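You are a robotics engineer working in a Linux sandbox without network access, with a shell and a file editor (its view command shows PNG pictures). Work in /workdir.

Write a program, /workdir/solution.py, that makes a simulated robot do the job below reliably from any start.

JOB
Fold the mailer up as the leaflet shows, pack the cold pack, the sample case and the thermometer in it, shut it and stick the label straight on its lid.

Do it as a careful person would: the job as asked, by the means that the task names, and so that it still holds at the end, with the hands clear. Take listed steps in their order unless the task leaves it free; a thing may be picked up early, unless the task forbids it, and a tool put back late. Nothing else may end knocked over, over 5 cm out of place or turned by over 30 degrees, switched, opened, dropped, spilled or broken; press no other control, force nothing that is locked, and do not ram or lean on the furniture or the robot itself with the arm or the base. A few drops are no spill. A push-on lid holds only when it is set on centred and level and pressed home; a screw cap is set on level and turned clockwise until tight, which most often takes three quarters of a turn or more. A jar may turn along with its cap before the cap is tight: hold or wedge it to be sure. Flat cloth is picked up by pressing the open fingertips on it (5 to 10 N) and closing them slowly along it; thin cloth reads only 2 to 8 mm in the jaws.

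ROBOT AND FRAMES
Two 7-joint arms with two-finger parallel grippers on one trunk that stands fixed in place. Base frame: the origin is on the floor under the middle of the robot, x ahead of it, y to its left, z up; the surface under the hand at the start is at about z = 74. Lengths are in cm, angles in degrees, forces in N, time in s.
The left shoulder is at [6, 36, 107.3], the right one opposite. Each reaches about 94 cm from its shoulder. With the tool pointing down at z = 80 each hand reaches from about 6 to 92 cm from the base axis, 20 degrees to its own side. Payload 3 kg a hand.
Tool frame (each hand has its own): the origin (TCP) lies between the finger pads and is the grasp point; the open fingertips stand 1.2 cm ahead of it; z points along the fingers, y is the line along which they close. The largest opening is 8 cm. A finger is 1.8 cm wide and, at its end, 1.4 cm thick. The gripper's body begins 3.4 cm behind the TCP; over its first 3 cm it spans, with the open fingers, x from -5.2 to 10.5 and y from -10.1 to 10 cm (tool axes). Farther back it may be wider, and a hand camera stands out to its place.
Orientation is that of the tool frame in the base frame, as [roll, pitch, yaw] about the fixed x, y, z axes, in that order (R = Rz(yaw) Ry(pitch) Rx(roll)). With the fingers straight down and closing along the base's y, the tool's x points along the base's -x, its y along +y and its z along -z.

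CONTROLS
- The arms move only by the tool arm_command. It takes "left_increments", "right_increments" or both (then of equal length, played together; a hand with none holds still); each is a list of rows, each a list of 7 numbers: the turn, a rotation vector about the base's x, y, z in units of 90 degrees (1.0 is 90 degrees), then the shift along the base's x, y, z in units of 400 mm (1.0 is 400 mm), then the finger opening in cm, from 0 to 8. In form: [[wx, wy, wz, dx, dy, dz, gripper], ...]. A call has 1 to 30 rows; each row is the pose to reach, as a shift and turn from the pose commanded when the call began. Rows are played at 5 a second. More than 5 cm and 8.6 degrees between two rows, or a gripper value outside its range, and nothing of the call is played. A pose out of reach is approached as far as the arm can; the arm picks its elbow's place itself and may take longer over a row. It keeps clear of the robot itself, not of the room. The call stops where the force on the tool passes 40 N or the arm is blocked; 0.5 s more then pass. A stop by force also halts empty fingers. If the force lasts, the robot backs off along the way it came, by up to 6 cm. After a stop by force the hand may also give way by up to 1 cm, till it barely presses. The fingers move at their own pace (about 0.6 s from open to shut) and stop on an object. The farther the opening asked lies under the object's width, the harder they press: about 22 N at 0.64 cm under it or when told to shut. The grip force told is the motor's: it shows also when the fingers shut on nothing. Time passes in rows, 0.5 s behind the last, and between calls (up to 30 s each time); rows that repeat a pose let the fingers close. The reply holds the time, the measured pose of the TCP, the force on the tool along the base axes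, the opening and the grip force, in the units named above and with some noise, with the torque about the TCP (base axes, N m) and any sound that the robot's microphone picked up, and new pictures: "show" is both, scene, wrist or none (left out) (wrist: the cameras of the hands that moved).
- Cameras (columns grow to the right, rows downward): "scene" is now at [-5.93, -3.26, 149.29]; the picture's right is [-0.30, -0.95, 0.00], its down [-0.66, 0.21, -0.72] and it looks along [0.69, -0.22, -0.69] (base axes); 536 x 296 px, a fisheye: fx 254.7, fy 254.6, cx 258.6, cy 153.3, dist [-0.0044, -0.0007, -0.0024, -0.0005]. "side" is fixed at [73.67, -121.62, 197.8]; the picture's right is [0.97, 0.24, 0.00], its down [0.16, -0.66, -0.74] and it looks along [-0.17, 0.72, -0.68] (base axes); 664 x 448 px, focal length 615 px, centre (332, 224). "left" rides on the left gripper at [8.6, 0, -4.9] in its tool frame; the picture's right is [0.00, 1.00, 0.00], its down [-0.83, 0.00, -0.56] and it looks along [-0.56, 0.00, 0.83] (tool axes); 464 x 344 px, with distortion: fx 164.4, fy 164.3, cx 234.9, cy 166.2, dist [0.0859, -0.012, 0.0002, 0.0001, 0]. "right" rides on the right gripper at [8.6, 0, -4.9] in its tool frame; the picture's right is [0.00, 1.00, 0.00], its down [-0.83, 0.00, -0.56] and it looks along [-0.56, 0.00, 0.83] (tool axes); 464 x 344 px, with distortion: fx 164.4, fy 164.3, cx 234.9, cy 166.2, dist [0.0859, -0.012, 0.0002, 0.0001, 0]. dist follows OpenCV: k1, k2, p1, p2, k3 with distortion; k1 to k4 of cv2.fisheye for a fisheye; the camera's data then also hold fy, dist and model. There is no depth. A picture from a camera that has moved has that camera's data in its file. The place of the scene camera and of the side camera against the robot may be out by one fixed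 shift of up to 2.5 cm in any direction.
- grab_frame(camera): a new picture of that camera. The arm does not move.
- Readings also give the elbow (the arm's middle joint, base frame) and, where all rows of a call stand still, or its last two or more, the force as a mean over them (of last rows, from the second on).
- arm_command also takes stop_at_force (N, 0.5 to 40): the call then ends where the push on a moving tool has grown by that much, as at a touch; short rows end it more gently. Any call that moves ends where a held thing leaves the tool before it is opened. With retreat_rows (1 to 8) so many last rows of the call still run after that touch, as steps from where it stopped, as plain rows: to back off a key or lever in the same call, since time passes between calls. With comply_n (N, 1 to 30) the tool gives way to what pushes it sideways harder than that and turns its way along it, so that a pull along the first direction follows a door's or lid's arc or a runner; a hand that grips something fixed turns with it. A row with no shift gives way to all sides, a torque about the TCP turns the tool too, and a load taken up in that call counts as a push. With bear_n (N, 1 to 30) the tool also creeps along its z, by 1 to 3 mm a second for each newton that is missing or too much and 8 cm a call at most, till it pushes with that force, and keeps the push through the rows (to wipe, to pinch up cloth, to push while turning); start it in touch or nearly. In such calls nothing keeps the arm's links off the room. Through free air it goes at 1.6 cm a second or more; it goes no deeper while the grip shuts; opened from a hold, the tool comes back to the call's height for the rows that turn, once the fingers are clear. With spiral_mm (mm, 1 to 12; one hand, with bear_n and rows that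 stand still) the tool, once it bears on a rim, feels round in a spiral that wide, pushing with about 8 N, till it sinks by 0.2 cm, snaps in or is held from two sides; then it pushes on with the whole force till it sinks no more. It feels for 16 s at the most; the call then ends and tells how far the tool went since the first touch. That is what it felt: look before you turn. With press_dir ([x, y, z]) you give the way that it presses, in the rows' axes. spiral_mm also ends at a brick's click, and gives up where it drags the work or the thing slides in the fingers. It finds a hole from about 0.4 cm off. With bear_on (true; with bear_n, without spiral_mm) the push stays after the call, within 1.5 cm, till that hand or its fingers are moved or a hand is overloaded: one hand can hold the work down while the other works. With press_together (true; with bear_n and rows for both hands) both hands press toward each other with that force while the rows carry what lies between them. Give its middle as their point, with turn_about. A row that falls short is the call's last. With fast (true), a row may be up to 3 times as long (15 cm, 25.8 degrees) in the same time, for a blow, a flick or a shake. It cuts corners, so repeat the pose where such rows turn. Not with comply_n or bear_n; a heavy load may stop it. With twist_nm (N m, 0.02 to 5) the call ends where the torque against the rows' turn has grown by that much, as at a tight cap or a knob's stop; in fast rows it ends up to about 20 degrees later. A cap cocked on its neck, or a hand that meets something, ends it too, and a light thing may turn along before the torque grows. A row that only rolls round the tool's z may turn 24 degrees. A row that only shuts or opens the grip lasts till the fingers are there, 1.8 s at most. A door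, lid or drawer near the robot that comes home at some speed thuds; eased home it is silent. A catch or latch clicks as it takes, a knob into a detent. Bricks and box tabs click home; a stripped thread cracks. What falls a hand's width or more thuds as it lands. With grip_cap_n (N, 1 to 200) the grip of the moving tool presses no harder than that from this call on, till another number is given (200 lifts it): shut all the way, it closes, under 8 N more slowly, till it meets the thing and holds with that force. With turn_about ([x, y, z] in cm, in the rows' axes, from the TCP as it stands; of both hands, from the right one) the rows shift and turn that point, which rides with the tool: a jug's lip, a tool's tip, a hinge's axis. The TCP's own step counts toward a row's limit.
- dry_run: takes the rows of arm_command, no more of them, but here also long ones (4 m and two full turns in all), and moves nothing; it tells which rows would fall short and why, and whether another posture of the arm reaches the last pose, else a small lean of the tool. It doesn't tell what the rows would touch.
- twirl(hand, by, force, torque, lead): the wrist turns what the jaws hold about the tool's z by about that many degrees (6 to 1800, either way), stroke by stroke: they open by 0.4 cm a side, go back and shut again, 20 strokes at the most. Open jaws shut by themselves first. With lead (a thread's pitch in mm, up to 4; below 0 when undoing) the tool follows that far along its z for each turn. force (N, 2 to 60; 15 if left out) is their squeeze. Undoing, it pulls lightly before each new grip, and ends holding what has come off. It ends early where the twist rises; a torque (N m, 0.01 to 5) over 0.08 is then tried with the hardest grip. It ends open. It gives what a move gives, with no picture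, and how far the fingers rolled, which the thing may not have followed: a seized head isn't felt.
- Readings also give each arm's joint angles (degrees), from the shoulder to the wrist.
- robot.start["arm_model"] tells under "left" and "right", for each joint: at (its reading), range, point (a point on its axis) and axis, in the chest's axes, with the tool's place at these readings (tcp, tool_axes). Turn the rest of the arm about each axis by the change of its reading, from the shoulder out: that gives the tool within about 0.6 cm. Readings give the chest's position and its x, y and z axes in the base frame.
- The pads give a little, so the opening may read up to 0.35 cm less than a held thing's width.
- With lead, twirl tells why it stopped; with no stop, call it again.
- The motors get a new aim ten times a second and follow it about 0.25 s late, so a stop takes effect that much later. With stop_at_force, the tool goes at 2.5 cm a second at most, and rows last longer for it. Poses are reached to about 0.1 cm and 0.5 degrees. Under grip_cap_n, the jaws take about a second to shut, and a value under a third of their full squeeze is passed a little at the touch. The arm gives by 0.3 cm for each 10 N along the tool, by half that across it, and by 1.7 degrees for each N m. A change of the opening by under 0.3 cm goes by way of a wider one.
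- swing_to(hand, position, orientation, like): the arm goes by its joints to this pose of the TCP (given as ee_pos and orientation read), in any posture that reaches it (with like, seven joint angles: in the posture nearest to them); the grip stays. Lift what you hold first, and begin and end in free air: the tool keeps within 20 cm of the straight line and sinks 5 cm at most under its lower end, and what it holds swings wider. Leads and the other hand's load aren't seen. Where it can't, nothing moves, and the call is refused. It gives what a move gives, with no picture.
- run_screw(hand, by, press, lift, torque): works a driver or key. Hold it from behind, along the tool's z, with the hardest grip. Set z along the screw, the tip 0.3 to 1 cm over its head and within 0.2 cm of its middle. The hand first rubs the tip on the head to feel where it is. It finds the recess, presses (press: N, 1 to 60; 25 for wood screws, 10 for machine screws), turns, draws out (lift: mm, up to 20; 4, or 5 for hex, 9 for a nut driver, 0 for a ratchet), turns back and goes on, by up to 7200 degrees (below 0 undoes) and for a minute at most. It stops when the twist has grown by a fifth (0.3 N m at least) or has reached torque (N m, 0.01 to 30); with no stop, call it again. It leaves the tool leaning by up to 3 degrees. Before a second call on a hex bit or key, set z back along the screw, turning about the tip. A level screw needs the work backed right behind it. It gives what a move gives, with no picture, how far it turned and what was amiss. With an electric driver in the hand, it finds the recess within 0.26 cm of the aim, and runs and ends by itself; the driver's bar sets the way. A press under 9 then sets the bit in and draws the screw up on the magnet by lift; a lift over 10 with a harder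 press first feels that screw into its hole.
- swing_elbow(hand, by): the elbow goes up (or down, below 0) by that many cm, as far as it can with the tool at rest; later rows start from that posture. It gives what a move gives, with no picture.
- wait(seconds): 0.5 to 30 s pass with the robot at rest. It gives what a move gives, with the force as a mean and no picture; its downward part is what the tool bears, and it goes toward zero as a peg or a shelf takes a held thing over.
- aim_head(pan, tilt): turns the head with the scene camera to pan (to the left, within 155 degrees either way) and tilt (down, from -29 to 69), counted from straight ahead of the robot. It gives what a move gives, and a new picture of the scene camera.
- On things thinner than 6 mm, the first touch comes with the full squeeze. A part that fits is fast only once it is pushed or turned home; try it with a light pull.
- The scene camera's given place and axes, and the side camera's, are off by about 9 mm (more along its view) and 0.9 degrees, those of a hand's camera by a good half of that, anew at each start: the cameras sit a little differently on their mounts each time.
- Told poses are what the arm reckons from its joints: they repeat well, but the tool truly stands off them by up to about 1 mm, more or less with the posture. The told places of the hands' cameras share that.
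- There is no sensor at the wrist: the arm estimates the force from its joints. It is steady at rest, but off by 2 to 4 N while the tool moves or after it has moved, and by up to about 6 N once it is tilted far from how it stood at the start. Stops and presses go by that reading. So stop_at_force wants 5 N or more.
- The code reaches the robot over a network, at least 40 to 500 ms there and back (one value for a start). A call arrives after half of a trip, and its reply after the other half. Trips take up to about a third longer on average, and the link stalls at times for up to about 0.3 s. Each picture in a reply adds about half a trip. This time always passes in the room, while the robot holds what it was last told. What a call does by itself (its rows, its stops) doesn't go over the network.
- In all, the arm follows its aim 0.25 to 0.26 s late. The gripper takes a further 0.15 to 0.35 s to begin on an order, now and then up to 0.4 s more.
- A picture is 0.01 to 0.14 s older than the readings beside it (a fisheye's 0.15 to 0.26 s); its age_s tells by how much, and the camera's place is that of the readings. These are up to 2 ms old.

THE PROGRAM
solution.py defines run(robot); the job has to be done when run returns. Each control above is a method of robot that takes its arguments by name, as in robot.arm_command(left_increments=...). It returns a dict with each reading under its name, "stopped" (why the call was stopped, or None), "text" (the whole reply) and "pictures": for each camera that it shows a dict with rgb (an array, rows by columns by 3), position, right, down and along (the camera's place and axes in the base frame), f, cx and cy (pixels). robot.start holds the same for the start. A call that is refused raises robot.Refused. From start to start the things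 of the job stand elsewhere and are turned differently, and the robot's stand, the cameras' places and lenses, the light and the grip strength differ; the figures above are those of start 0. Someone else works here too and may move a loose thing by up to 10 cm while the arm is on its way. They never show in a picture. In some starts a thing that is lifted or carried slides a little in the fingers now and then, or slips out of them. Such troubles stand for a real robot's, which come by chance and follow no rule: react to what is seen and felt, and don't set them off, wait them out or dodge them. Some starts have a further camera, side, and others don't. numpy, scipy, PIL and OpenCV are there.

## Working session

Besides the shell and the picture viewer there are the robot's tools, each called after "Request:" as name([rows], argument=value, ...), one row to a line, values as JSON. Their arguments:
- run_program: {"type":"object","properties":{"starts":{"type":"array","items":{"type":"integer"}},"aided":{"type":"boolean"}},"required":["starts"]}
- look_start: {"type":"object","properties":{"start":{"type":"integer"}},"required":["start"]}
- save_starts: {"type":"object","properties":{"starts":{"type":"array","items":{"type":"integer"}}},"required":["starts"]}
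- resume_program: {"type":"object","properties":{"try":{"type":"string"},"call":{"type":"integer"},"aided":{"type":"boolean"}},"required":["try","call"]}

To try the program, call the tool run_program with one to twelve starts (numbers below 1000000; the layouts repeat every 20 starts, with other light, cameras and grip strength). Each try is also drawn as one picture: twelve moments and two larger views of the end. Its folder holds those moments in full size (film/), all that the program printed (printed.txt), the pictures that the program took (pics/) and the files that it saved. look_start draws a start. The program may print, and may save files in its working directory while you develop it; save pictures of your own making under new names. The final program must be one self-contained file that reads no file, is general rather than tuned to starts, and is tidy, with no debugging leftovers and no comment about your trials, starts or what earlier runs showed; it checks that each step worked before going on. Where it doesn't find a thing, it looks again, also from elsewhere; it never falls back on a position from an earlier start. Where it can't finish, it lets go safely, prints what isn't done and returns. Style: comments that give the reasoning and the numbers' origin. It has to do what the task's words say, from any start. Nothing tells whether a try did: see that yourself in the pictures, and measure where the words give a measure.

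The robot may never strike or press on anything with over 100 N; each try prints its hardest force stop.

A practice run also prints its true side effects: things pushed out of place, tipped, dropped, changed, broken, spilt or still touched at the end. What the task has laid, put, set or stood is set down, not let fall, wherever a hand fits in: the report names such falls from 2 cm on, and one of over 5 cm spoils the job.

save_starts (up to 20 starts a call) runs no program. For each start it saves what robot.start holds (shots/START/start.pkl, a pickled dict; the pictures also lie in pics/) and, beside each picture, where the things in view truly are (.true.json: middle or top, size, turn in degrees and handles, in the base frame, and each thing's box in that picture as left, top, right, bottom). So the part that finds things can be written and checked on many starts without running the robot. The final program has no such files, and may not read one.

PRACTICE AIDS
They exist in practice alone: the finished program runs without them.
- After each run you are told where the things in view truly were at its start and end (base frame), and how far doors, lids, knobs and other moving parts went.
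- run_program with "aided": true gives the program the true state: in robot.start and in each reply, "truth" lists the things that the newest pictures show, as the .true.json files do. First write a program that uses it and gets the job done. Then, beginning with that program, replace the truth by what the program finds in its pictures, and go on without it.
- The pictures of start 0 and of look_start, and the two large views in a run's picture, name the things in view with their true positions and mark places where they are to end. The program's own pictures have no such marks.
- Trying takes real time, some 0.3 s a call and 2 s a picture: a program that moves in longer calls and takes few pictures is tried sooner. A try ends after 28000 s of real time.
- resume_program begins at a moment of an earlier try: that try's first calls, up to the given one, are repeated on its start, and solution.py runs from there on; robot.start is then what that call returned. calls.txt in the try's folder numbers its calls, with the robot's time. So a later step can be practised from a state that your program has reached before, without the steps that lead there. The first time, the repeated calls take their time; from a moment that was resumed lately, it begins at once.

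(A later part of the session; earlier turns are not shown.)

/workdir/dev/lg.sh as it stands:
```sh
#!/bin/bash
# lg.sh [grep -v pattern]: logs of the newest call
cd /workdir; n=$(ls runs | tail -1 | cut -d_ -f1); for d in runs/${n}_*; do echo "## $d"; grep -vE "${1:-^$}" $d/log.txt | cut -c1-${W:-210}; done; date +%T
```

```bash
cd /workdir; W=200 dev/lg.sh '^  k|^  table|^==|click, click|^PRINT Could'
```

```text
## runs/072_start20
   TEXT 113 fold_back_wall:1160 the left forearm leant on something, up to 89 N | hardest press of base, trunk or arm so far: 33 N | stopped in row 6 (left hand): the arm was blocked (forearm on somet
   ELBOW 113 fold_back_wall:1160 19,46,135
FAIL Failed('the arm stopped: stopped in row 6 (left hand): the arm was blocked (forearm on something outside); the commanded pose is now the measured one') fold_back_wall:1160 home:591 travel:534 mov
  truth FW=58 [42.3, 0.7, 74.2] -121.0
   TEXT 118 back_off:1666 the left forearm leant on something, up to 16 N | hardest press of base, trunk or arm so far: 33 N
   ELBOW 118 back_off:1666 19,46,135
   TEXT 119 back_off:1666 the left forearm leant on something, up to 17 N | hardest press of base, trunk or arm so far: 33 N
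   ELBOW 119 back_off:1666 19,46,135
   TEXT 120 back_off:1666 the left forearm leant on something, up to 36 N | hardest press of base, trunk or arm so far: 33 N | stopped (left hand): the arm was blocked (forearm on something outsid
   ELBOW 120 back_off:1666 19,46,136
FAIL Refused('it found no way there; nothing moved') fold_back_wall:1162 hold_for:1072 take_front:1023 swing:580 f:1736 call:67 _answer:53
  truth FW=58 [42.3, 0.7, 74.2] -121.0
   TEXT 126 back_off:1666 the left forearm leant on something, up to 18 N | hardest press of base, trunk or arm so far: 33 N
   ELBOW 126 back_off:1666 19,46,136
   TEXT 127 back_off:1666 the left forearm leant on something, up to 18 N | hardest press of base, trunk or arm so far: 33 N
   ELBOW 127 back_off:1666 19,46,136
   TEXT 128 back_off:1666 the left forearm leant on something, up to 38 N | hardest press of base, trunk or arm so far: 34 N | stopped (left hand): the arm was blocked (forearm on something outsid
   ELBOW 128 back_off:1666 19,46,136
FAIL Refused('it found no way there; nothing moved') fold_back_wall:1162 hold_for:1072 take_front:1023 swing:580 f:1736 call:67 _answer:53
  truth FW=58 [42.3, 0.7, 74.2] -121.0
   TEXT 134 back_off:1666 the left forearm leant on something, up to 20 N | hardest press of base, trunk or arm so far: 34 N
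   ELBOW 134 back_off:1666 19,46,136
   TEXT 135 back_off:1666 the left forearm leant on something, up to 20 N | hardest press of base, trunk or arm so far: 34 N
   ELBOW 135 back_off:1666 19,46,136
   TEXT 136 back_off:1666 the left forearm leant on something, up to 28 N | hardest press of base, trunk or arm so far: 34 N | stopped (left hand): the arm was blocked (forearm on something outsid
   ELBOW 136 back_off:1666 18,45,136
PRINT Not done: fold the back wall, fold the left ears, raise the left flap, bend the right ears, lock the left side, fold the right ears, raise the right flap, lock the right side, pack the cold pack
## runs/072_start23
   TEXT 44 make_way:1419 leave_wall:1356 left hand out of reach, approached as far as the arm can: row 2 (row 2: joint 4 at its end (1 is at the shoulder); short by 3.5 cm and 0.0 degrees)
   TEXT 45 make_way:1419 leave_wall:1356 the left forearm leant on something, up to 39 N | stopped (left hand): the arm was blocked (forearm on something outside); the commanded pose is now the measur
   ELBOW 45 make_way:1419 leave_wall:1356 8,43,139
FAIL Failed('the arm stopped: stopped (left hand): the arm was blocked (forearm on something outside); the commanded pose is now the measured one') make_way:1419 leave_wall:1356 rise:542 travel:535 sw
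  truth [53.0, -7.0, 74.1] 91.0
   ELBOW 50 back_off:1666 7,43,139
   ELBOW 51 back_off:1666 7,43,139
   ELBOW 52 back_off:1663 8,43,139
   TEXT 53 back_off:1664 the left forearm leant on something, up to 47 N | hardest press of base, trunk or arm so far: 43 N | stopped in row 2 (left hand): the arm was blocked (forearm on somethi
   ELBOW 53 back_off:1664 7,43,139
   TEXT 54 make_way:1420 hardest press of base, trunk or arm so far: 43 N
   TEXT 55 make_way:1420 hardest press of base, trunk or arm so far: 43 N
   TEXT 56 make_way:1420 hardest press of base, trunk or arm so far: 43 N
   TEXT 57 approach:1001 watch:981 hardest press of base, trunk or arm so far: 43 N
   TEXT 59 drag_blank:1082 approach:1004 hardest press of base, trunk or arm so far: 43 N
   TEXT 61 lift_front_wall:1097 drag_blank:1085 hardest press of base, trunk or arm so far: 43 N
   TEXT 62 lift_front_wall:1097 drag_blank:1085 hardest press of base, trunk or arm so far: 43 N
   TEXT 63 lift_front_wall:1097 drag_blank:1085 hardest press of base, trunk or arm so far: 43 N
   TEXT 64 lift_front_wall:1097 drag_blank:1085 hardest press of base, trunk or arm so far: 43 N
   TEXT 65 lift_front_wall:1097 drag_blank:1085 hardest press of base, trunk or arm so far: 43 N
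   TEXT 66 lift_front_wall:1097 drag_blank:1086 hardest press of base, trunk or arm so far: 43 N
   TEXT 67 lift_front_wall:1097 drag_blank:1087 hardest press of base, trunk or arm so far: 43 N
   TEXT 68 drag_blank:1089 watch:981 hardest press of base, trunk or arm so far: 43 N
   TEXT 71 drag_blank:1082 approach:1004 hardest press of base, trunk or arm so far: 43 N
   TEXT 73 lift_front_wall:1097 drag_blank:1085 hardest press of base, trunk or arm so far: 43 N
   TEXT 74 lift_front_wall:1097 drag_blank:1085 hardest press of base, trunk or arm so far: 43 N
   TEXT 75 lift_front_wall:1097 drag_blank:1085 hardest press of base, trunk or arm so far: 43 N
   TEXT 76 lift_front_wall:1097 drag_blank:1085 hardest press of base, trunk or arm so far: 43 N
   TEXT 77 lift_front_wall:1097 drag_blank:1085 hardest press of base, trunk or arm so far: 43 N
   TEXT 78 lift_front_wall:1097 drag_blank:1086 hardest press of base, trunk or arm so far: 43 N
   TEXT 79 lift_front_wall:1097 drag_blank:1087 hardest press of base, trunk or arm so far: 43 N
   TEXT 81 lift_front_wall:1101 hardest press of base, trunk or arm so far: 43 N
   TEXT 83 lift_front_wall:1102 approach:1004 hardest press of base, trunk or arm so far: 43 N
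   TEXT 85 lift_front_wall:1128 hardest press of base, trunk or arm so far: 43 N
   TEXT 86 lift_front_wall:1129 hardest press of base, trunk or arm so far: 43 N
   TEXT 87 lift_front_wall:1134 hardest press of base, trunk or arm so far: 43 N
   TEXT 88 lift_front_wall:1136 hardest press of base, trunk or arm so far: 43 N
   TEXT 89 lift_front_wall:1137 hardest press of base, trunk or arm so far: 43 N
   TEXT 90 lift_front_wall:1137 hardest press of base, trunk or arm so far: 43 N
   TEXT 91 lift_front_wall:1137 hardest press of base, trunk or arm so far: 43 N
   TEXT 92 lift_front_wall:1137 hardest press of base, trunk or arm so far: 43 N
   TEXT 93 lift_front_wall:1137 hardest press of base, trunk or arm so far: 43 N
   TEXT 94 lift_front_wall:1141 hardest press of base, trunk or arm so far: 43 N
   TEXT 95 lift_front_wall:1141 hardest press of base, trunk or arm so far: 43 N
   TEXT 96 lift_front_wall:1141 hardest press of base, trunk or arm so far: 43 N
   TEXT 97 lift_front_wall:1141 hardest press of base, trunk or arm so far: 43 N
   TEXT 98 lift_front_wall:1141 hardest press of base, trunk or arm so far: 43 N
   TEXT 99 lift_front_wall:1141 hardest press of base, trunk or arm so far: 43 N
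   TEXT 100 lift_front_wall:1141 hardest press of base, trunk or arm so far: 43 N
   TEXT 101 lift_front_wall:1142 hardest press of base, trunk or arm so far: 43 N
   TEXT 102 lift_front_wall:1142 hardest press of base, trunk or arm so far: 43 N
   TEXT 103 lift_front_wall:1142 hardest press of base, trunk or arm so far: 43 N
   TEXT 104 lift_front_wall:1142 hardest press of base, trunk or arm so far: 43 N
   TEXT 105 lift_front_wall:1142 hardest press of base, trunk or arm so far: 43 N
   TEXT 106 lift_front_wall:1142 hardest press of base, trunk or arm so far: 43 N
   TEXT 107 lift_front_wall:1142 hardest press of base, trunk or arm so far: 43 N
   TEXT 108 lift_front_wall:1142 hardest press of base, trunk or arm so far: 43 N
   TEXT 109 lift_front_wall:1142 hardest press of base, trunk or arm so far: 43 N
   TEXT 110 lift_front_wall:1142 hardest press of base, trunk or arm so far: 43 N
   TEXT 111 lift_front_wall:1142 hardest press of base, trunk or arm so far: 43 N
   TEXT 112 lift_front_wall:1144 hardest press of base, trunk or arm so far: 43 N
   TEXT 113 lift_front_wall:1145 hardest press of base, trunk or arm so far: 43 N
   TEXT 114 lift_front_wall:1145 hardest press of base, trunk or arm so far: 43 N
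   TEXT 115 lift_front_wall:1145 hardest press of base, trunk or arm so far: 43 N
   TEXT 116 lift_front_wall:1147 hardest press of base, trunk or arm so far: 43 N
   TEXT 117 lift_front_wall:1147 hardest press of base, trunk or arm so far: 43 N
   TEXT 118 check:994 watch:981 hardest press of base, trunk or arm so far: 43 N
   TEXT 120 lift_front_wall:1149 hardest press of base, trunk or arm so far: 43 N
   TEXT 121 lift_front_wall:1149 hardest press of base, trunk or arm so far: 43 N
   TEXT 122 fold_back_wall:1157 take_front:1023 hardest press of base, trunk or arm so far: 43 N
   TEXT 123 approach:1001 watch:981 hardest press of base, trunk or arm so far: 43 N
   TEXT 125 take_front:1025 approach:1004 hardest press of base, trunk or arm so far: 43 N
   TEXT 127 fold_back_wall:1157 take_front:1027 hardest press of base, trunk or arm so far: 43 N
   TEXT 128 fold_back_wall:1157 take_front:1027 hardest press of base, trunk or arm so far: 43 N
   TEXT 129 fold_back_wall:1157 take_front:1035 hardest press of base, trunk or arm so far: 43 N
   TEXT 130 fold_back_wall:1157 take_front:1036 hardest press of base, trunk or arm so far: 43 N
   TEXT 131 fold_back_wall:1157 take_front:1040 hardest press of base, trunk or arm so far: 43 N
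   TEXT 132 fold_back_wall:1157 take_front:1041 hardest press of base, trunk or arm so far: 43 N
   TEXT 133 fold_back_wall:1157 take_front:1042 hardest press of base, trunk or arm so far: 43 N
   TEXT 134 fold_back_wall:1157 take_front:1043 hardest press of base, trunk or arm so far: 43 N
   TEXT 135 take_front:1044 pinch:1011 hardest press of base, trunk or arm so far: 43 N
   TEXT 136 take_front:1044 pinch:1012 hardest press of base, trunk or arm so far: 43 N
   TEXT 137 fold_back_wall:1158 carry:1065 hardest press of base, trunk or arm so far: 43 N
   TEXT 138 fold_back_wall:1158 carry:1065 hardest press of base, trunk or arm so far: 43 N
   TEXT 139 fold_back_wall:1158 carry:1067 hardest press of base, trunk or arm so far: 43 N
   TEXT 140 fold_back_wall:1158 carry:1067 hardest press of base, trunk or arm so far: 43 N
   TEXT 141 fold_back_wall:1158 carry:1067 hardest press of base, trunk or arm so far: 43 N
   TEXT 142 fold_back_wall:1159 let_go:1050 hardest press of base, trunk or arm so far: 43 N
   TEXT 143 fold_back_wall:1159 let_go:1051 hardest press of base, trunk or arm so far: 43 N
   TEXT 144 fold_back_wall:1159 let_go:1052 hardest press of base, trunk or arm so far: 43 N
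   TEXT 145 fold_back_wall:1159 let_go:1052 hardest press of base, trunk or arm so far: 43 N
   TEXT 146 fold_back_wall:1159 let_go:1052 hardest press of base, trunk or arm so far: 43 N
   TEXT 147 fold_back_wall:1160 the left forearm leant on something, up to 65 N | hardest press of base, trunk or arm so far: 43 N | stopped in row 7 (left hand): the arm was blocked; the commanded po
   ELBOW 147 fold_back_wall:1160 18,46,136
FAIL Failed('the arm stopped: stopped in row 7 (left hand): the arm was blocked; the commanded pose is now the measured one') fold_back_wall:1160 home:591 travel:534 move:523 together:507
  truth FW=58 [34.6, 0.2, 74.2] -122.0
   TEXT 152 back_off:1666 the left forearm leant on something, up to 25 N | hardest press of base, trunk or arm so far: 43 N
   ELBOW 152 back_off:1666 18,46,136
   TEXT 153 back_off:1666 the left forearm leant on something, up to 26 N | hardest press of base, trunk or arm so far: 43 N
   ELBOW 153 back_off:1666 18,46,136
   TEXT 154 back_off:1666 the left forearm leant on something, up to 39 N | hardest press of base, trunk or arm so far: 43 N | stopped (left hand): the arm was blocked (forearm on something outsid
   ELBOW 154 back_off:1666 17,45,137
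   TEXT 155 hold_for:1072 take_front:1023 hardest press of base, trunk or arm so far: 43 N
   ELBOW 155 hold_for:1072 take_front:1023 17,45,137
   TEXT 156 approach:1001 watch:981 the left forearm leant on something, up to 17 N | hardest press of base, trunk or arm so far: 43 N | stopped (left hand): the arm was blocked; the commanded pose is
   ELBOW 156 approach:1001 watch:981 15,46,137
FAIL Failed('the arm stopped: stopped (left hand): the arm was blocked; the commanded pose is now the measured one') fold_back_wall:1162 hold_for:1072 take_front:1025 approach:1001 watch:981 look_at:6
  truth FW=58 [34.6, 0.2, 74.2] -122.0
   TEXT 161 back_off:1666 the left forearm leant on something, up to 27 N | hardest press of base, trunk or arm so far: 43 N | stopped (left hand): the arm was blocked (forearm on something outsid
   ELBOW 161 back_off:1666 14,46,138
   TEXT 162 back_off:1663 hardest press of base, trunk or arm so far: 43 N
   ELBOW 162 back_off:1663 14,46,138
   TEXT 163 back_off:1664 the left forearm leant on something, up to 6 N | hardest press of base, trunk or arm so far: 43 N
   ELBOW 163 back_off:1664 14,46,138
   TEXT 164 back_off:1666 the left forearm leant on something, up to 39 N | hardest press of base, trunk or arm so far: 43 N | stopped in row 8 (left hand): the force on the tool passed its limit 
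   ELBOW 164 back_off:1666 14,46,137
   TEXT 165 back_off:1666 the left forearm leant on something, up to 134 N | hardest press of base, trunk or arm so far: 128 N
   ELBOW 165 back_off:1666 12,45,138
   TEXT 166 back_off:1666 hardest press of base, trunk or arm so far: 128 N
   ELBOW 166 back_off:1666 12,44,138
   TEXT 167 hold_for:1072 take_front:1023 hardest press of base, trunk or arm so far: 128 N
   ELBOW 167 hold_for:1072 take_front:1023 12,44,138
   TEXT 168 approach:1001 watch:981 hardest press of base, trunk or arm so far: 128 N
   TEXT 169 approach:1001 watch:981 hardest press of base, trunk or arm so far: 128 N
   TEXT 171 take_front:1025 approach:1004 hardest press of base, trunk or arm so far: 128 N
   TEXT 173 hold_for:1072 take_front:1035 hardest press of base, trunk or arm so far: 128 N
   TEXT 174 hold_for:1072 take_front:1036 hardest press of base, trunk or arm so far: 128 N
   TEXT 175 take_front:1044 pinch:1011 hardest press of base, trunk or arm so far: 128 N
   TEXT 176 take_front:1044 pinch:1012 hardest press of base, trunk or arm so far: 128 N
   TEXT 177 hold_for:1073 carry:1065 hardest press of base, trunk or arm so far: 128 N
   TEXT 178 hold_for:1073 carry:1065 hardest press of base, trunk or arm so far: 128 N
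   TEXT 179 hold_for:1073 carry:1067 hardest press of base, trunk or arm so far: 128 N
   TEXT 180 hold_for:1074 watch:981 hardest press of base, trunk or arm so far: 128 N
   TEXT 182 fold_back_wall:1164 hardest press of base, trunk or arm so far: 128 N
   TEXT 183 fold_back_wall:1164 hardest press of base, trunk or arm so far: 128 N
   TEXT 184 fold_back_wall:1164 hardest press of base, trunk or arm so far: 128 N
   TEXT 185 fold_back_wall:1164 hardest press of base, trunk or arm so far: 128 N
   TEXT 186 fold_back_wall:1164 hardest press of base, trunk or arm so far: 128 N
   TEXT 187 fold_back_wall:1170 right hand out of reach, approached as far as the arm can: row 13 (row 13: joint 5, 6 at its end (1 is at the shoulder); short by 1.3 cm and 0.0 degrees) | hardest pres
FAIL OutOfReach('a pose is out of reach') fold_back_wall:1170 stand:1167 move:523 together:514
  truth BW=43 FW=43 L=6 [37.7, -3.0, 79.7] -89.0
   TEXT 192 back_off:1664 hardest press of base, trunk or arm so far: 128 N
   TEXT 193 back_off:1665 hardest press of base, trunk or arm so far: 128 N
   TEXT 194 back_off:1665 hardest press of base, trunk or arm so far: 128 N
   TEXT 195 back_off:1666 hardest press of base, trunk or arm so far: 128 N
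   TEXT 196 back_off:1666 hardest press of base, trunk or arm so far: 128 N
   TEXT 197 back_off:1660 let_go:1050 hardest press of base, trunk or arm so far: 128 N
   TEXT 198 back_off:1660 let_go:1051 right hand out of reach, approached as far as the arm can: row 1 (row 1: joint 5, 6 at its end (1 is at the shoulder); short by 2.6 cm and 0.0 degrees) | hardest 
PRINT Not done: fold the back wall, fold the left ears, raise the left flap, bend the right ears, lock the left side, fold the right ears, raise the right flap, lock the right side, pack the cold pack
## runs/072_start27
   TEXT 132 hold_for:1072 take_front:1041 right hand out of reach, approached as far as the arm can: row 13 (row 13: joint 3, 6 at its end (1 is at the shoulder); short by 0.6 cm and 6.0 degrees)
FAIL OutOfReach('a pose is out of reach') fold_back_wall:1162 hold_for:1072 take_front:1041 move:523 together:514
  truth FW=104 [33.8, -3.5, 74.3] -99.0
   TEXT 140 back_off:1664 right hand out of reach, approached as far as the arm can: row 1 (row 1: joint 3, 6 at its end (1 is at the shoulder); short by 2.4 cm and 1.0 degrees)
   TEXT 161 fold_back_wall:1170 right hand out of reach, approached as far as the arm can: row 4 (row 4: the arm can't take that pose from this posture; short by 0.4 cm and 1.0 degrees)
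FAIL OutOfReach('a pose is out of reach') fold_back_wall:1170 stand:1167 move:523 together:514
  truth BW=4 FW=72 L=6 [37.2, -2.8, 75.9] -90.0
   TEXT 197 fold_back_wall:1170 the left wrist leant on something, up to 4 N
   ELBOW 205 fold_back_wall:1176 -0,42,139
   TEXT 216 fold_left_ears:1265 fold_ears:1200 the left forearm leant on something, up to 55 N | stopped in row 10 (left hand): the arm was blocked (forearm on something outside); the commanded pose i
   ELBOW 216 fold_left_ears:1265 fold_ears:1200 27,45,130
FAIL Failed('the arm stopped: stopped in row 10 (left hand): the arm was blocked (forearm on something outside); the commanded pose is now the measured one') fold_left_ears:1265 fold_ears:1200 move:52
  truth BW=57 FW=70 LFE=89 [48.1, -2.6, 74.2] -90.0
   TEXT 221 back_off:1664 left hand out of reach, approached as far as the arm can: row 2 (row 2: joint 6, 7 at its end (1 is at the shoulder); short by 2.0 cm and 0.0 degrees) | the left forearm 
   ELBOW 221 back_off:1664 27,45,130
   TEXT 222 back_off:1660 let_go:1050 the left forearm leant on something, up to 19 N
   ELBOW 222 back_off:1660 let_go:1050 27,45,130
   TEXT 223 back_off:1660 let_go:1051 the left forearm leant on something, up to 28 N
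   ELBOW 223 back_off:1660 let_go:1051 27,45,130
   TEXT 224 back_off:1660 let_go:1052 the left forearm leant on something, up to 30 N
   ELBOW 224 back_off:1660 let_go:1052 27,45,130
   TEXT 225 back_off:1660 let_go:1052 the left forearm leant on something, up to 29 N
   ELBOW 225 back_off:1660 let_go:1052 27,45,130
   TEXT 226 back_off:1660 let_go:1052 the left forearm leant on something, up to 10 N
   ELBOW 226 back_off:1660 let_go:1052 27,45,130
   TEXT 227 back_off:1665 the left forearm leant on something, up to 23 N
   ELBOW 227 back_off:1665 27,45,130
   TEXT 228 back_off:1666 the left forearm leant on something, up to 19 N
   ELBOW 228 back_off:1666 27,45,130
   TEXT 229 back_off:1666 the left forearm leant on something, up to 19 N
   ELBOW 229 back_off:1666 27,45,130
   TEXT 230 hold_for:1072 take_front:1023 the left forearm leant on something, up to 20 N
   ELBOW 230 hold_for:1072 take_front:1023 27,45,130
   TEXT 231 approach:1001 watch:981 the left forearm leant on something, up to 15 N
FAIL PicklingError("Can't pickle <class '<run_path>.Pose'>: import of module '<run_path>' failed") pack:1450 approach:1001 watch:981 look_at:613 look:1762
  truth BW=85 FW=88 LBE=90 LFE=90 LIW=98 LOW=90 LWT=81 RBE=90 RFE=90 RIW=100 ROW=90 RWT=80 [48.2, -3.1, 74.1] -90.0
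## runs/072_start28
   TEXT 87 lift_front_wall:1141 stopped in row 2 (left hand): the force on the tool passed its limit at 40 N (the readings are from after the stop); the commanded pose is now the measured one
   TEXT 159 fold_left_ears:1265 fold_ears:1200 the left forearm leant on something, up to 78 N | stopped in row 10 (left hand): the arm was blocked (forearm on something outside); the commanded pose i
   ELBOW 159 fold_left_ears:1265 fold_ears:1200 27,45,131
FAIL Failed('the arm stopped: stopped in row 10 (left hand): the arm was blocked (forearm on something outside); the commanded pose is now the measured one') fold_left_ears:1265 fold_ears:1200 move:52
  truth BW=55 FW=70 LFE=87 [47.1, -1.7, 74.2] -90.0
   TEXT 164 back_off:1664 left hand out of reach, approached as far as the arm can: row 2 (row 2: joint 6, 7 at its end (1 is at the shoulder); short by 0.8 cm and 0.0 degrees) | the left forearm 
   ELBOW 164 back_off:1664 27,45,131
   TEXT 165 back_off:1660 let_go:1050 the left forearm leant on something, up to 5 N
   ELBOW 165 back_off:1660 let_go:1050 27,45,131
   TEXT 166 back_off:1660 let_go:1051 the left forearm leant on something, up to 21 N
   ELBOW 166 back_off:1660 let_go:1051 27,45,131
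   TEXT 167 back_off:1660 let_go:1052 the left forearm leant on something, up to 21 N
   ELBOW 167 back_off:1660 let_go:1052 27,45,131
   TEXT 168 back_off:1660 let_go:1052 the left forearm leant on something, up to 22 N
   ELBOW 168 back_off:1660 let_go:1052 27,45,131
   TEXT 169 back_off:1660 let_go:1052 the left forearm leant on something, up to 7 N
   ELBOW 169 back_off:1660 let_go:1052 27,45,131
   TEXT 170 back_off:1665 the left forearm leant on something, up to 22 N
   ELBOW 170 back_off:1665 27,45,131
   TEXT 171 back_off:1666 the left forearm leant on something, up to 12 N
   ELBOW 171 back_off:1666 27,45,131
   TEXT 172 back_off:1666 the left forearm leant on something, up to 15 N
   ELBOW 172 back_off:1666 27,45,131
   TEXT 173 hold_for:1072 take_front:1023 the left forearm leant on something, up to 18 N
   ELBOW 173 hold_for:1072 take_front:1023 27,45,131
   TEXT 174 approach:1001 watch:981 the left forearm leant on something, up to 10 N
   TEXT 259 lock_left_side:1287 roll_flap:1253 stopped in row 1 (left hand): the force on the tool passed its limit at 40 N (the readings are from after the stop); the commanded pose is now the measur
FAIL Failed('the arm stopped: stopped in row 1 (left hand): the force on the tool passed its limit at 40 N (the readings are from after the stop); the commanded pose is now the measured one') lock_lef
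  truth BW=84 FW=84 LBE=90 LFE=90 LIW=110 LOW=90 LWT=70 RBE=68 RFE=65 [47.2, -2.0, 74.2] -90.0
FAIL Failed('the mailer is not clearly in sight') lock_left_side:1286 check:994 watch:985
  truth BW=92 FW=62 LBE=87 LFE=86 LIW=58 LOW=46 LWT=51 RBE=66 RFE=59 [47.6, -0.7, 74.2] -91.0
FAIL Failed('the mailer is not clearly in sight') lock_left_side:1286 check:994 watch:985
  truth BW=92 FW=62 LBE=87 LFE=86 LIW=59 LOW=44 LWT=52 RBE=62 RFE=57 [47.5, -2.0, 74.4] -90.0
PRINT Not done: lock the left side, fold the right ears, raise the right flap, lock the right side, pack the cold pack, pack the sample case, pack the thermometer, fold the right wing, fold the tuck, 
## runs/072_start29
FAIL PicklingError("Can't pickle <class '<run_path>.Pose'>: import of module '<run_path>' failed") pack:1450 approach:1001 watch:981 look_at:613 look:1762
  truth BW=86 FW=87 LBE=90 LFE=90 LIW=98 LOW=90 LWT=81 RBE=90 RFE=90 RIW=99 ROW=90 RWT=80 [48.1, -3.0, 74.1] -90.0
## runs/072_start34
   TEXT 100 hold_for:1072 take_front:1036 stopped in row 2 (right hand): the held thing left the tool; the commanded pose is now the measured one
   TEXT 198 lock_left_side:1287 roll_flap:1237 stopped in row 4 (left hand): the held thing left the tool; the commanded pose is now the measured one
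FAIL PicklingError("Can't pickle <class '<run_path>.Pose'>: import of module '<run_path>' failed") pack:1450 approach:1001 watch:981 look_at:613 look:1762
  truth BW=86 FW=87 LBE=90 LFE=90 LIW=98 LOW=90 LWT=81 RBE=90 RFE=90 RIW=99 ROW=90 RWT=80 [48.1, -2.9, 74.1] -90.0
21:24:48
```

```bash
cd /workdir; wc -l src/*.py; cat src/p0_geo.py src/p1_model.py
```

```text
    1 src/am.py
  102 src/dbg.py
  111 src/p0_geo.py
   81 src/p1_model.py
  190 src/p2_vision.py
  232 src/p3_rig.py
  225 src/p4_scene.py
  120 src/p5_poses.py
  345 src/p6_fold.py
  345 src/p7_pack.py
   62 src/p8_run.py
   11 src/x.py
   35 src/x1.py
 1860 total
"""Fold a roll-end mailer, pack it, shut it and label it, with two arms and their hand cameras.

Lengths are in cm, angles in degrees, forces in N. Most poses are written in the mailer's own
frame: u to its right, v to its back (the lid's side), z up from the table, with the origin under
the middle of its floor. Azimuths in that frame: 0 right, 90 back, 180 left, -90 front.
"""
import itertools
from collections import namedtuple
from contextlib import suppress

import cv2
import numpy as np
from scipy.optimize import least_squares
from scipy.spatial.transform import Rotation

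# ------------------------------------------------------------------------------------ geometry

HANDS = ('left', 'right')
OTHER = {'left': 'right', 'right': 'left'}
SIGN = {'left': -1, 'right': 1}   # the sign of u on that hand's side
TABLE_Z = 74.0                    # from the task's text
TIP = 1.2                         # the fingertips stand this far ahead of the TCP
FINGER = 1.4                      # a fingertip's thickness
HALF_WIDTH = 0.875                # half of its width
X, Y, Z = np.eye(3)

Pose = namedtuple('Pose', 'tip R grip')   # the point between the fingertips, tool axes, opening


class Failed(Exception):
    """A step did not work. It may be tried again after a fresh look."""


class OutOfReach(Failed):
    """The arm did not get to a pose from the posture that it was in."""


def sind(a):
    return np.sin(np.radians(a))


def cosd(a):
    return np.cos(np.radians(a))


def unit(a):
    return np.array([cosd(a), sind(a)])


def wrap(a, period=360):
    return (a + period / 2) % period - period / 2


def rot(axis, angle):
    x, y, z = axis
    k = np.array([[0, -z, y], [z, 0, -x], [-y, x, 0]])
    return np.eye(3) + sind(angle) * k + (1 - cosd(angle)) * k @ k


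def turn_between(a, b):
    """The rotation vector (degrees) that takes axes a to axes b."""
    return Rotation.from_matrix(b @ a.T).as_rotvec(degrees=True)


def axes(camera, toward=0.0, lean=0.0):
    """Tool axes: fingers down, camera at one azimuth, the hand leaning toward another."""
    return rot([-sind(toward), cosd(toward), 0], lean) @ rot(Z, camera) @ np.diag([1., -1, -1])


def mirrored(hand, camera, toward=0.0, lean=0.0):
    """axes() as written for the right hand, mirrored for the left one."""
    if hand == 'left':
        camera, toward = 180 - camera, 180 - toward
    return axes(camera, toward, lean)


def low_corner(R):
    """How far the lowest corner of the shut fingertips lies under their middle."""
    return HALF_WIDTH * abs(R[2, 0]) + FINGER * abs(R[2, 1])


class Frame:
    """A thing's own frame, given in the robot's base frame."""

    def __init__(self, x, y, yaw, z=TABLE_Z):
        self.origin = np.array([x, y, z], float)
        self.yaw = float(yaw)
        self.R = rot(Z, yaw)

    def place(self):
        return np.array([*self.origin[:2], self.yaw])

    def point(self, p):
        return self.origin + np.asarray(p, float) @ self.R.T

    def local(self, p):
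        return (np.asarray(p, float) - self.origin) @ self.R

    def pose(self, tip, R, grip=0.0):
        return Pose(self.point(tip), self.R @ R, grip)

    def hinged(self, v, angle, z=0.0):
        """This frame turned about the line along u through (v, z); above 0 its back goes up."""
        frame = Frame(0, 0, self.yaw)
        frame.R = self.R @ rot(X, angle)
        frame.origin = self.point([0, v, z]) - frame.R @ [0, v, z]
        return frame


BASE = Frame(0, 0, 0)


# ---------------------------------------------------------------------- the things and their sizes
# All sizes were measured in hand-camera pictures of the things.

CARD = 0.3          # the card's thickness; creases turn about its middle
HALF_DEPTH = 6.4    # from the middle of the floor to the front and back creases
LID = 12.45         # from the lid's hinge to the tuck's crease
TUCK = 5.85
LID_TOP = 6.5       # the shut lid's height
ITEMS = {'cold pack': (5.0, 9.0, 1.8), 'sample case': (5.2, 10.0, 2.0), 'thermometer': (3.2, 7.0, 1.6)}
LABEL = (7.0, 9.5, 0.02)
LABEL_Z = TABLE_Z + 7.5   # the top of the feeder


def rect(u0, u1, v0, v1):
    return np.array([(u0, v0), (u1, v0), (u1, v1), (u0, v1)], float)


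FLOOR = rect(-10.3, 10.3, -HALF_DEPTH, HALF_DEPTH)
FEEDER = rect(-6, 6, -2.3, 9.5)   # in the label's frame; the label's front end hangs over it


def blank_panels():
    """name: (parent, a point of the crease, its axis, outline in the flat blank)."""
    ear = np.array([(10, 6.65), (16, 6.65), (16, 10.9), (13.6, 12.2), (10, 12.5)])
    wing = np.array([(9.17, 13), (10.6, 13.4), (12.4, 14.9), (13.9, 17), (14.65, 19.1), (14.55, 22.65),
                     (9.17, 24.6)])
    inner = np.array([(17.3, -6.1), (23.5, -5.8), (23.5, 5.8), (17.3, 6.1)])
    tuck = np.array([(-8.8, 25.15), (8.8, 25.15), (8.6, 29.7), (7.2, 30.9), (-7.2, 30.9), (-8.6, 29.7)])
    panels = {'floor': (None, 0 * X, X, FLOOR),
              'front': ('floor', -6.4 * Y, -X, rect(-10, 10, -12.65, -6.4)),
              'back': ('floor', 6.4 * Y, X, rect(-10, 10, 6.4, 12.7)),
              'lid': ('back', 12.7 * Y, X, rect(-9.17, 9.17, 12.7, 25.15)),
              'tuck': ('lid', 25.15 * Y, X, tuck)}
    for side, s in SIGN.items():
        for name, parent, u, outline in (
                ('front ear', 'front', 10, ear * [1, -1]), ('back ear', 'back', 10, ear),
                ('outer', 'floor', 10.3, rect(10.3, 16.63, -6.4, 6.4)),
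                ('top', side + ' outer', 16.63, rect(16.63, 17.3, -6.1, 6.1)),
                ('inner', side + ' top', 17.3, inner), ('wing', 'lid', 9.17, wing)):
            panels[f'{side} {name}'] = (parent, s * u * X, -s * Y, outline * [s, 1])
    return panels


PANELS = blank_panels()


def slab(outline, height):
    return np.array([(u, v, z) for z in (0, height) for u, v in outline])


SLABS = {name: slab(panel[3], CARD) for name, panel in PANELS.items()}


def mailer_shape(folds):
    """The corners of each panel, for creases folded by these angles."""
    placed = {None: (np.eye(3), np.zeros(3))}
    for name, (parent, point, axis, _) in PANELS.items():
        R, shift = placed[parent]
        turned = R @ rot(axis, folds[name]) if folds.get(name) else R
        placed[name] = turned, shift + (R - turned) @ (point + Z * CARD / 2)
    return [SLABS[name] @ placed[name][0].T + placed[name][1] for name in PANELS]


def block_shape(size):
    return [slab(rect(-size[0] / 2, size[0] / 2, -size[1] / 2, size[1] / 2), size[2])]


def hand_shape(opening):
    """Fingers, body and camera as blocks in tool axes, from the fingertips (task text)."""
    def block(x0, x1, y0, y1, near, far):
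        return slab(rect(x0, x1, y0, y1), near - far) - near * Z
    half = opening / 2
    blocks = [block(-2, 2, -10.1, 10.1, 4.6, 7), block(-5.2, 3.2, -10.3, 10.3, 7, 14),
              block(3, 11.3, -2.1, 2.1, 6.9, 11.6)]
    for s in (-1, 1):
        blocks += [block(-0.9, 0.9, s * half, s * (half + 1.5), 0, 2),
                   np.r_[block(-0.9, 0.9, s * half, s * (half + 1.5), 1, 2),
                         block(-1.1, 1.1, s * half, s * (half + 2.7), 3.6, 4.8)]]
    return blocks
```

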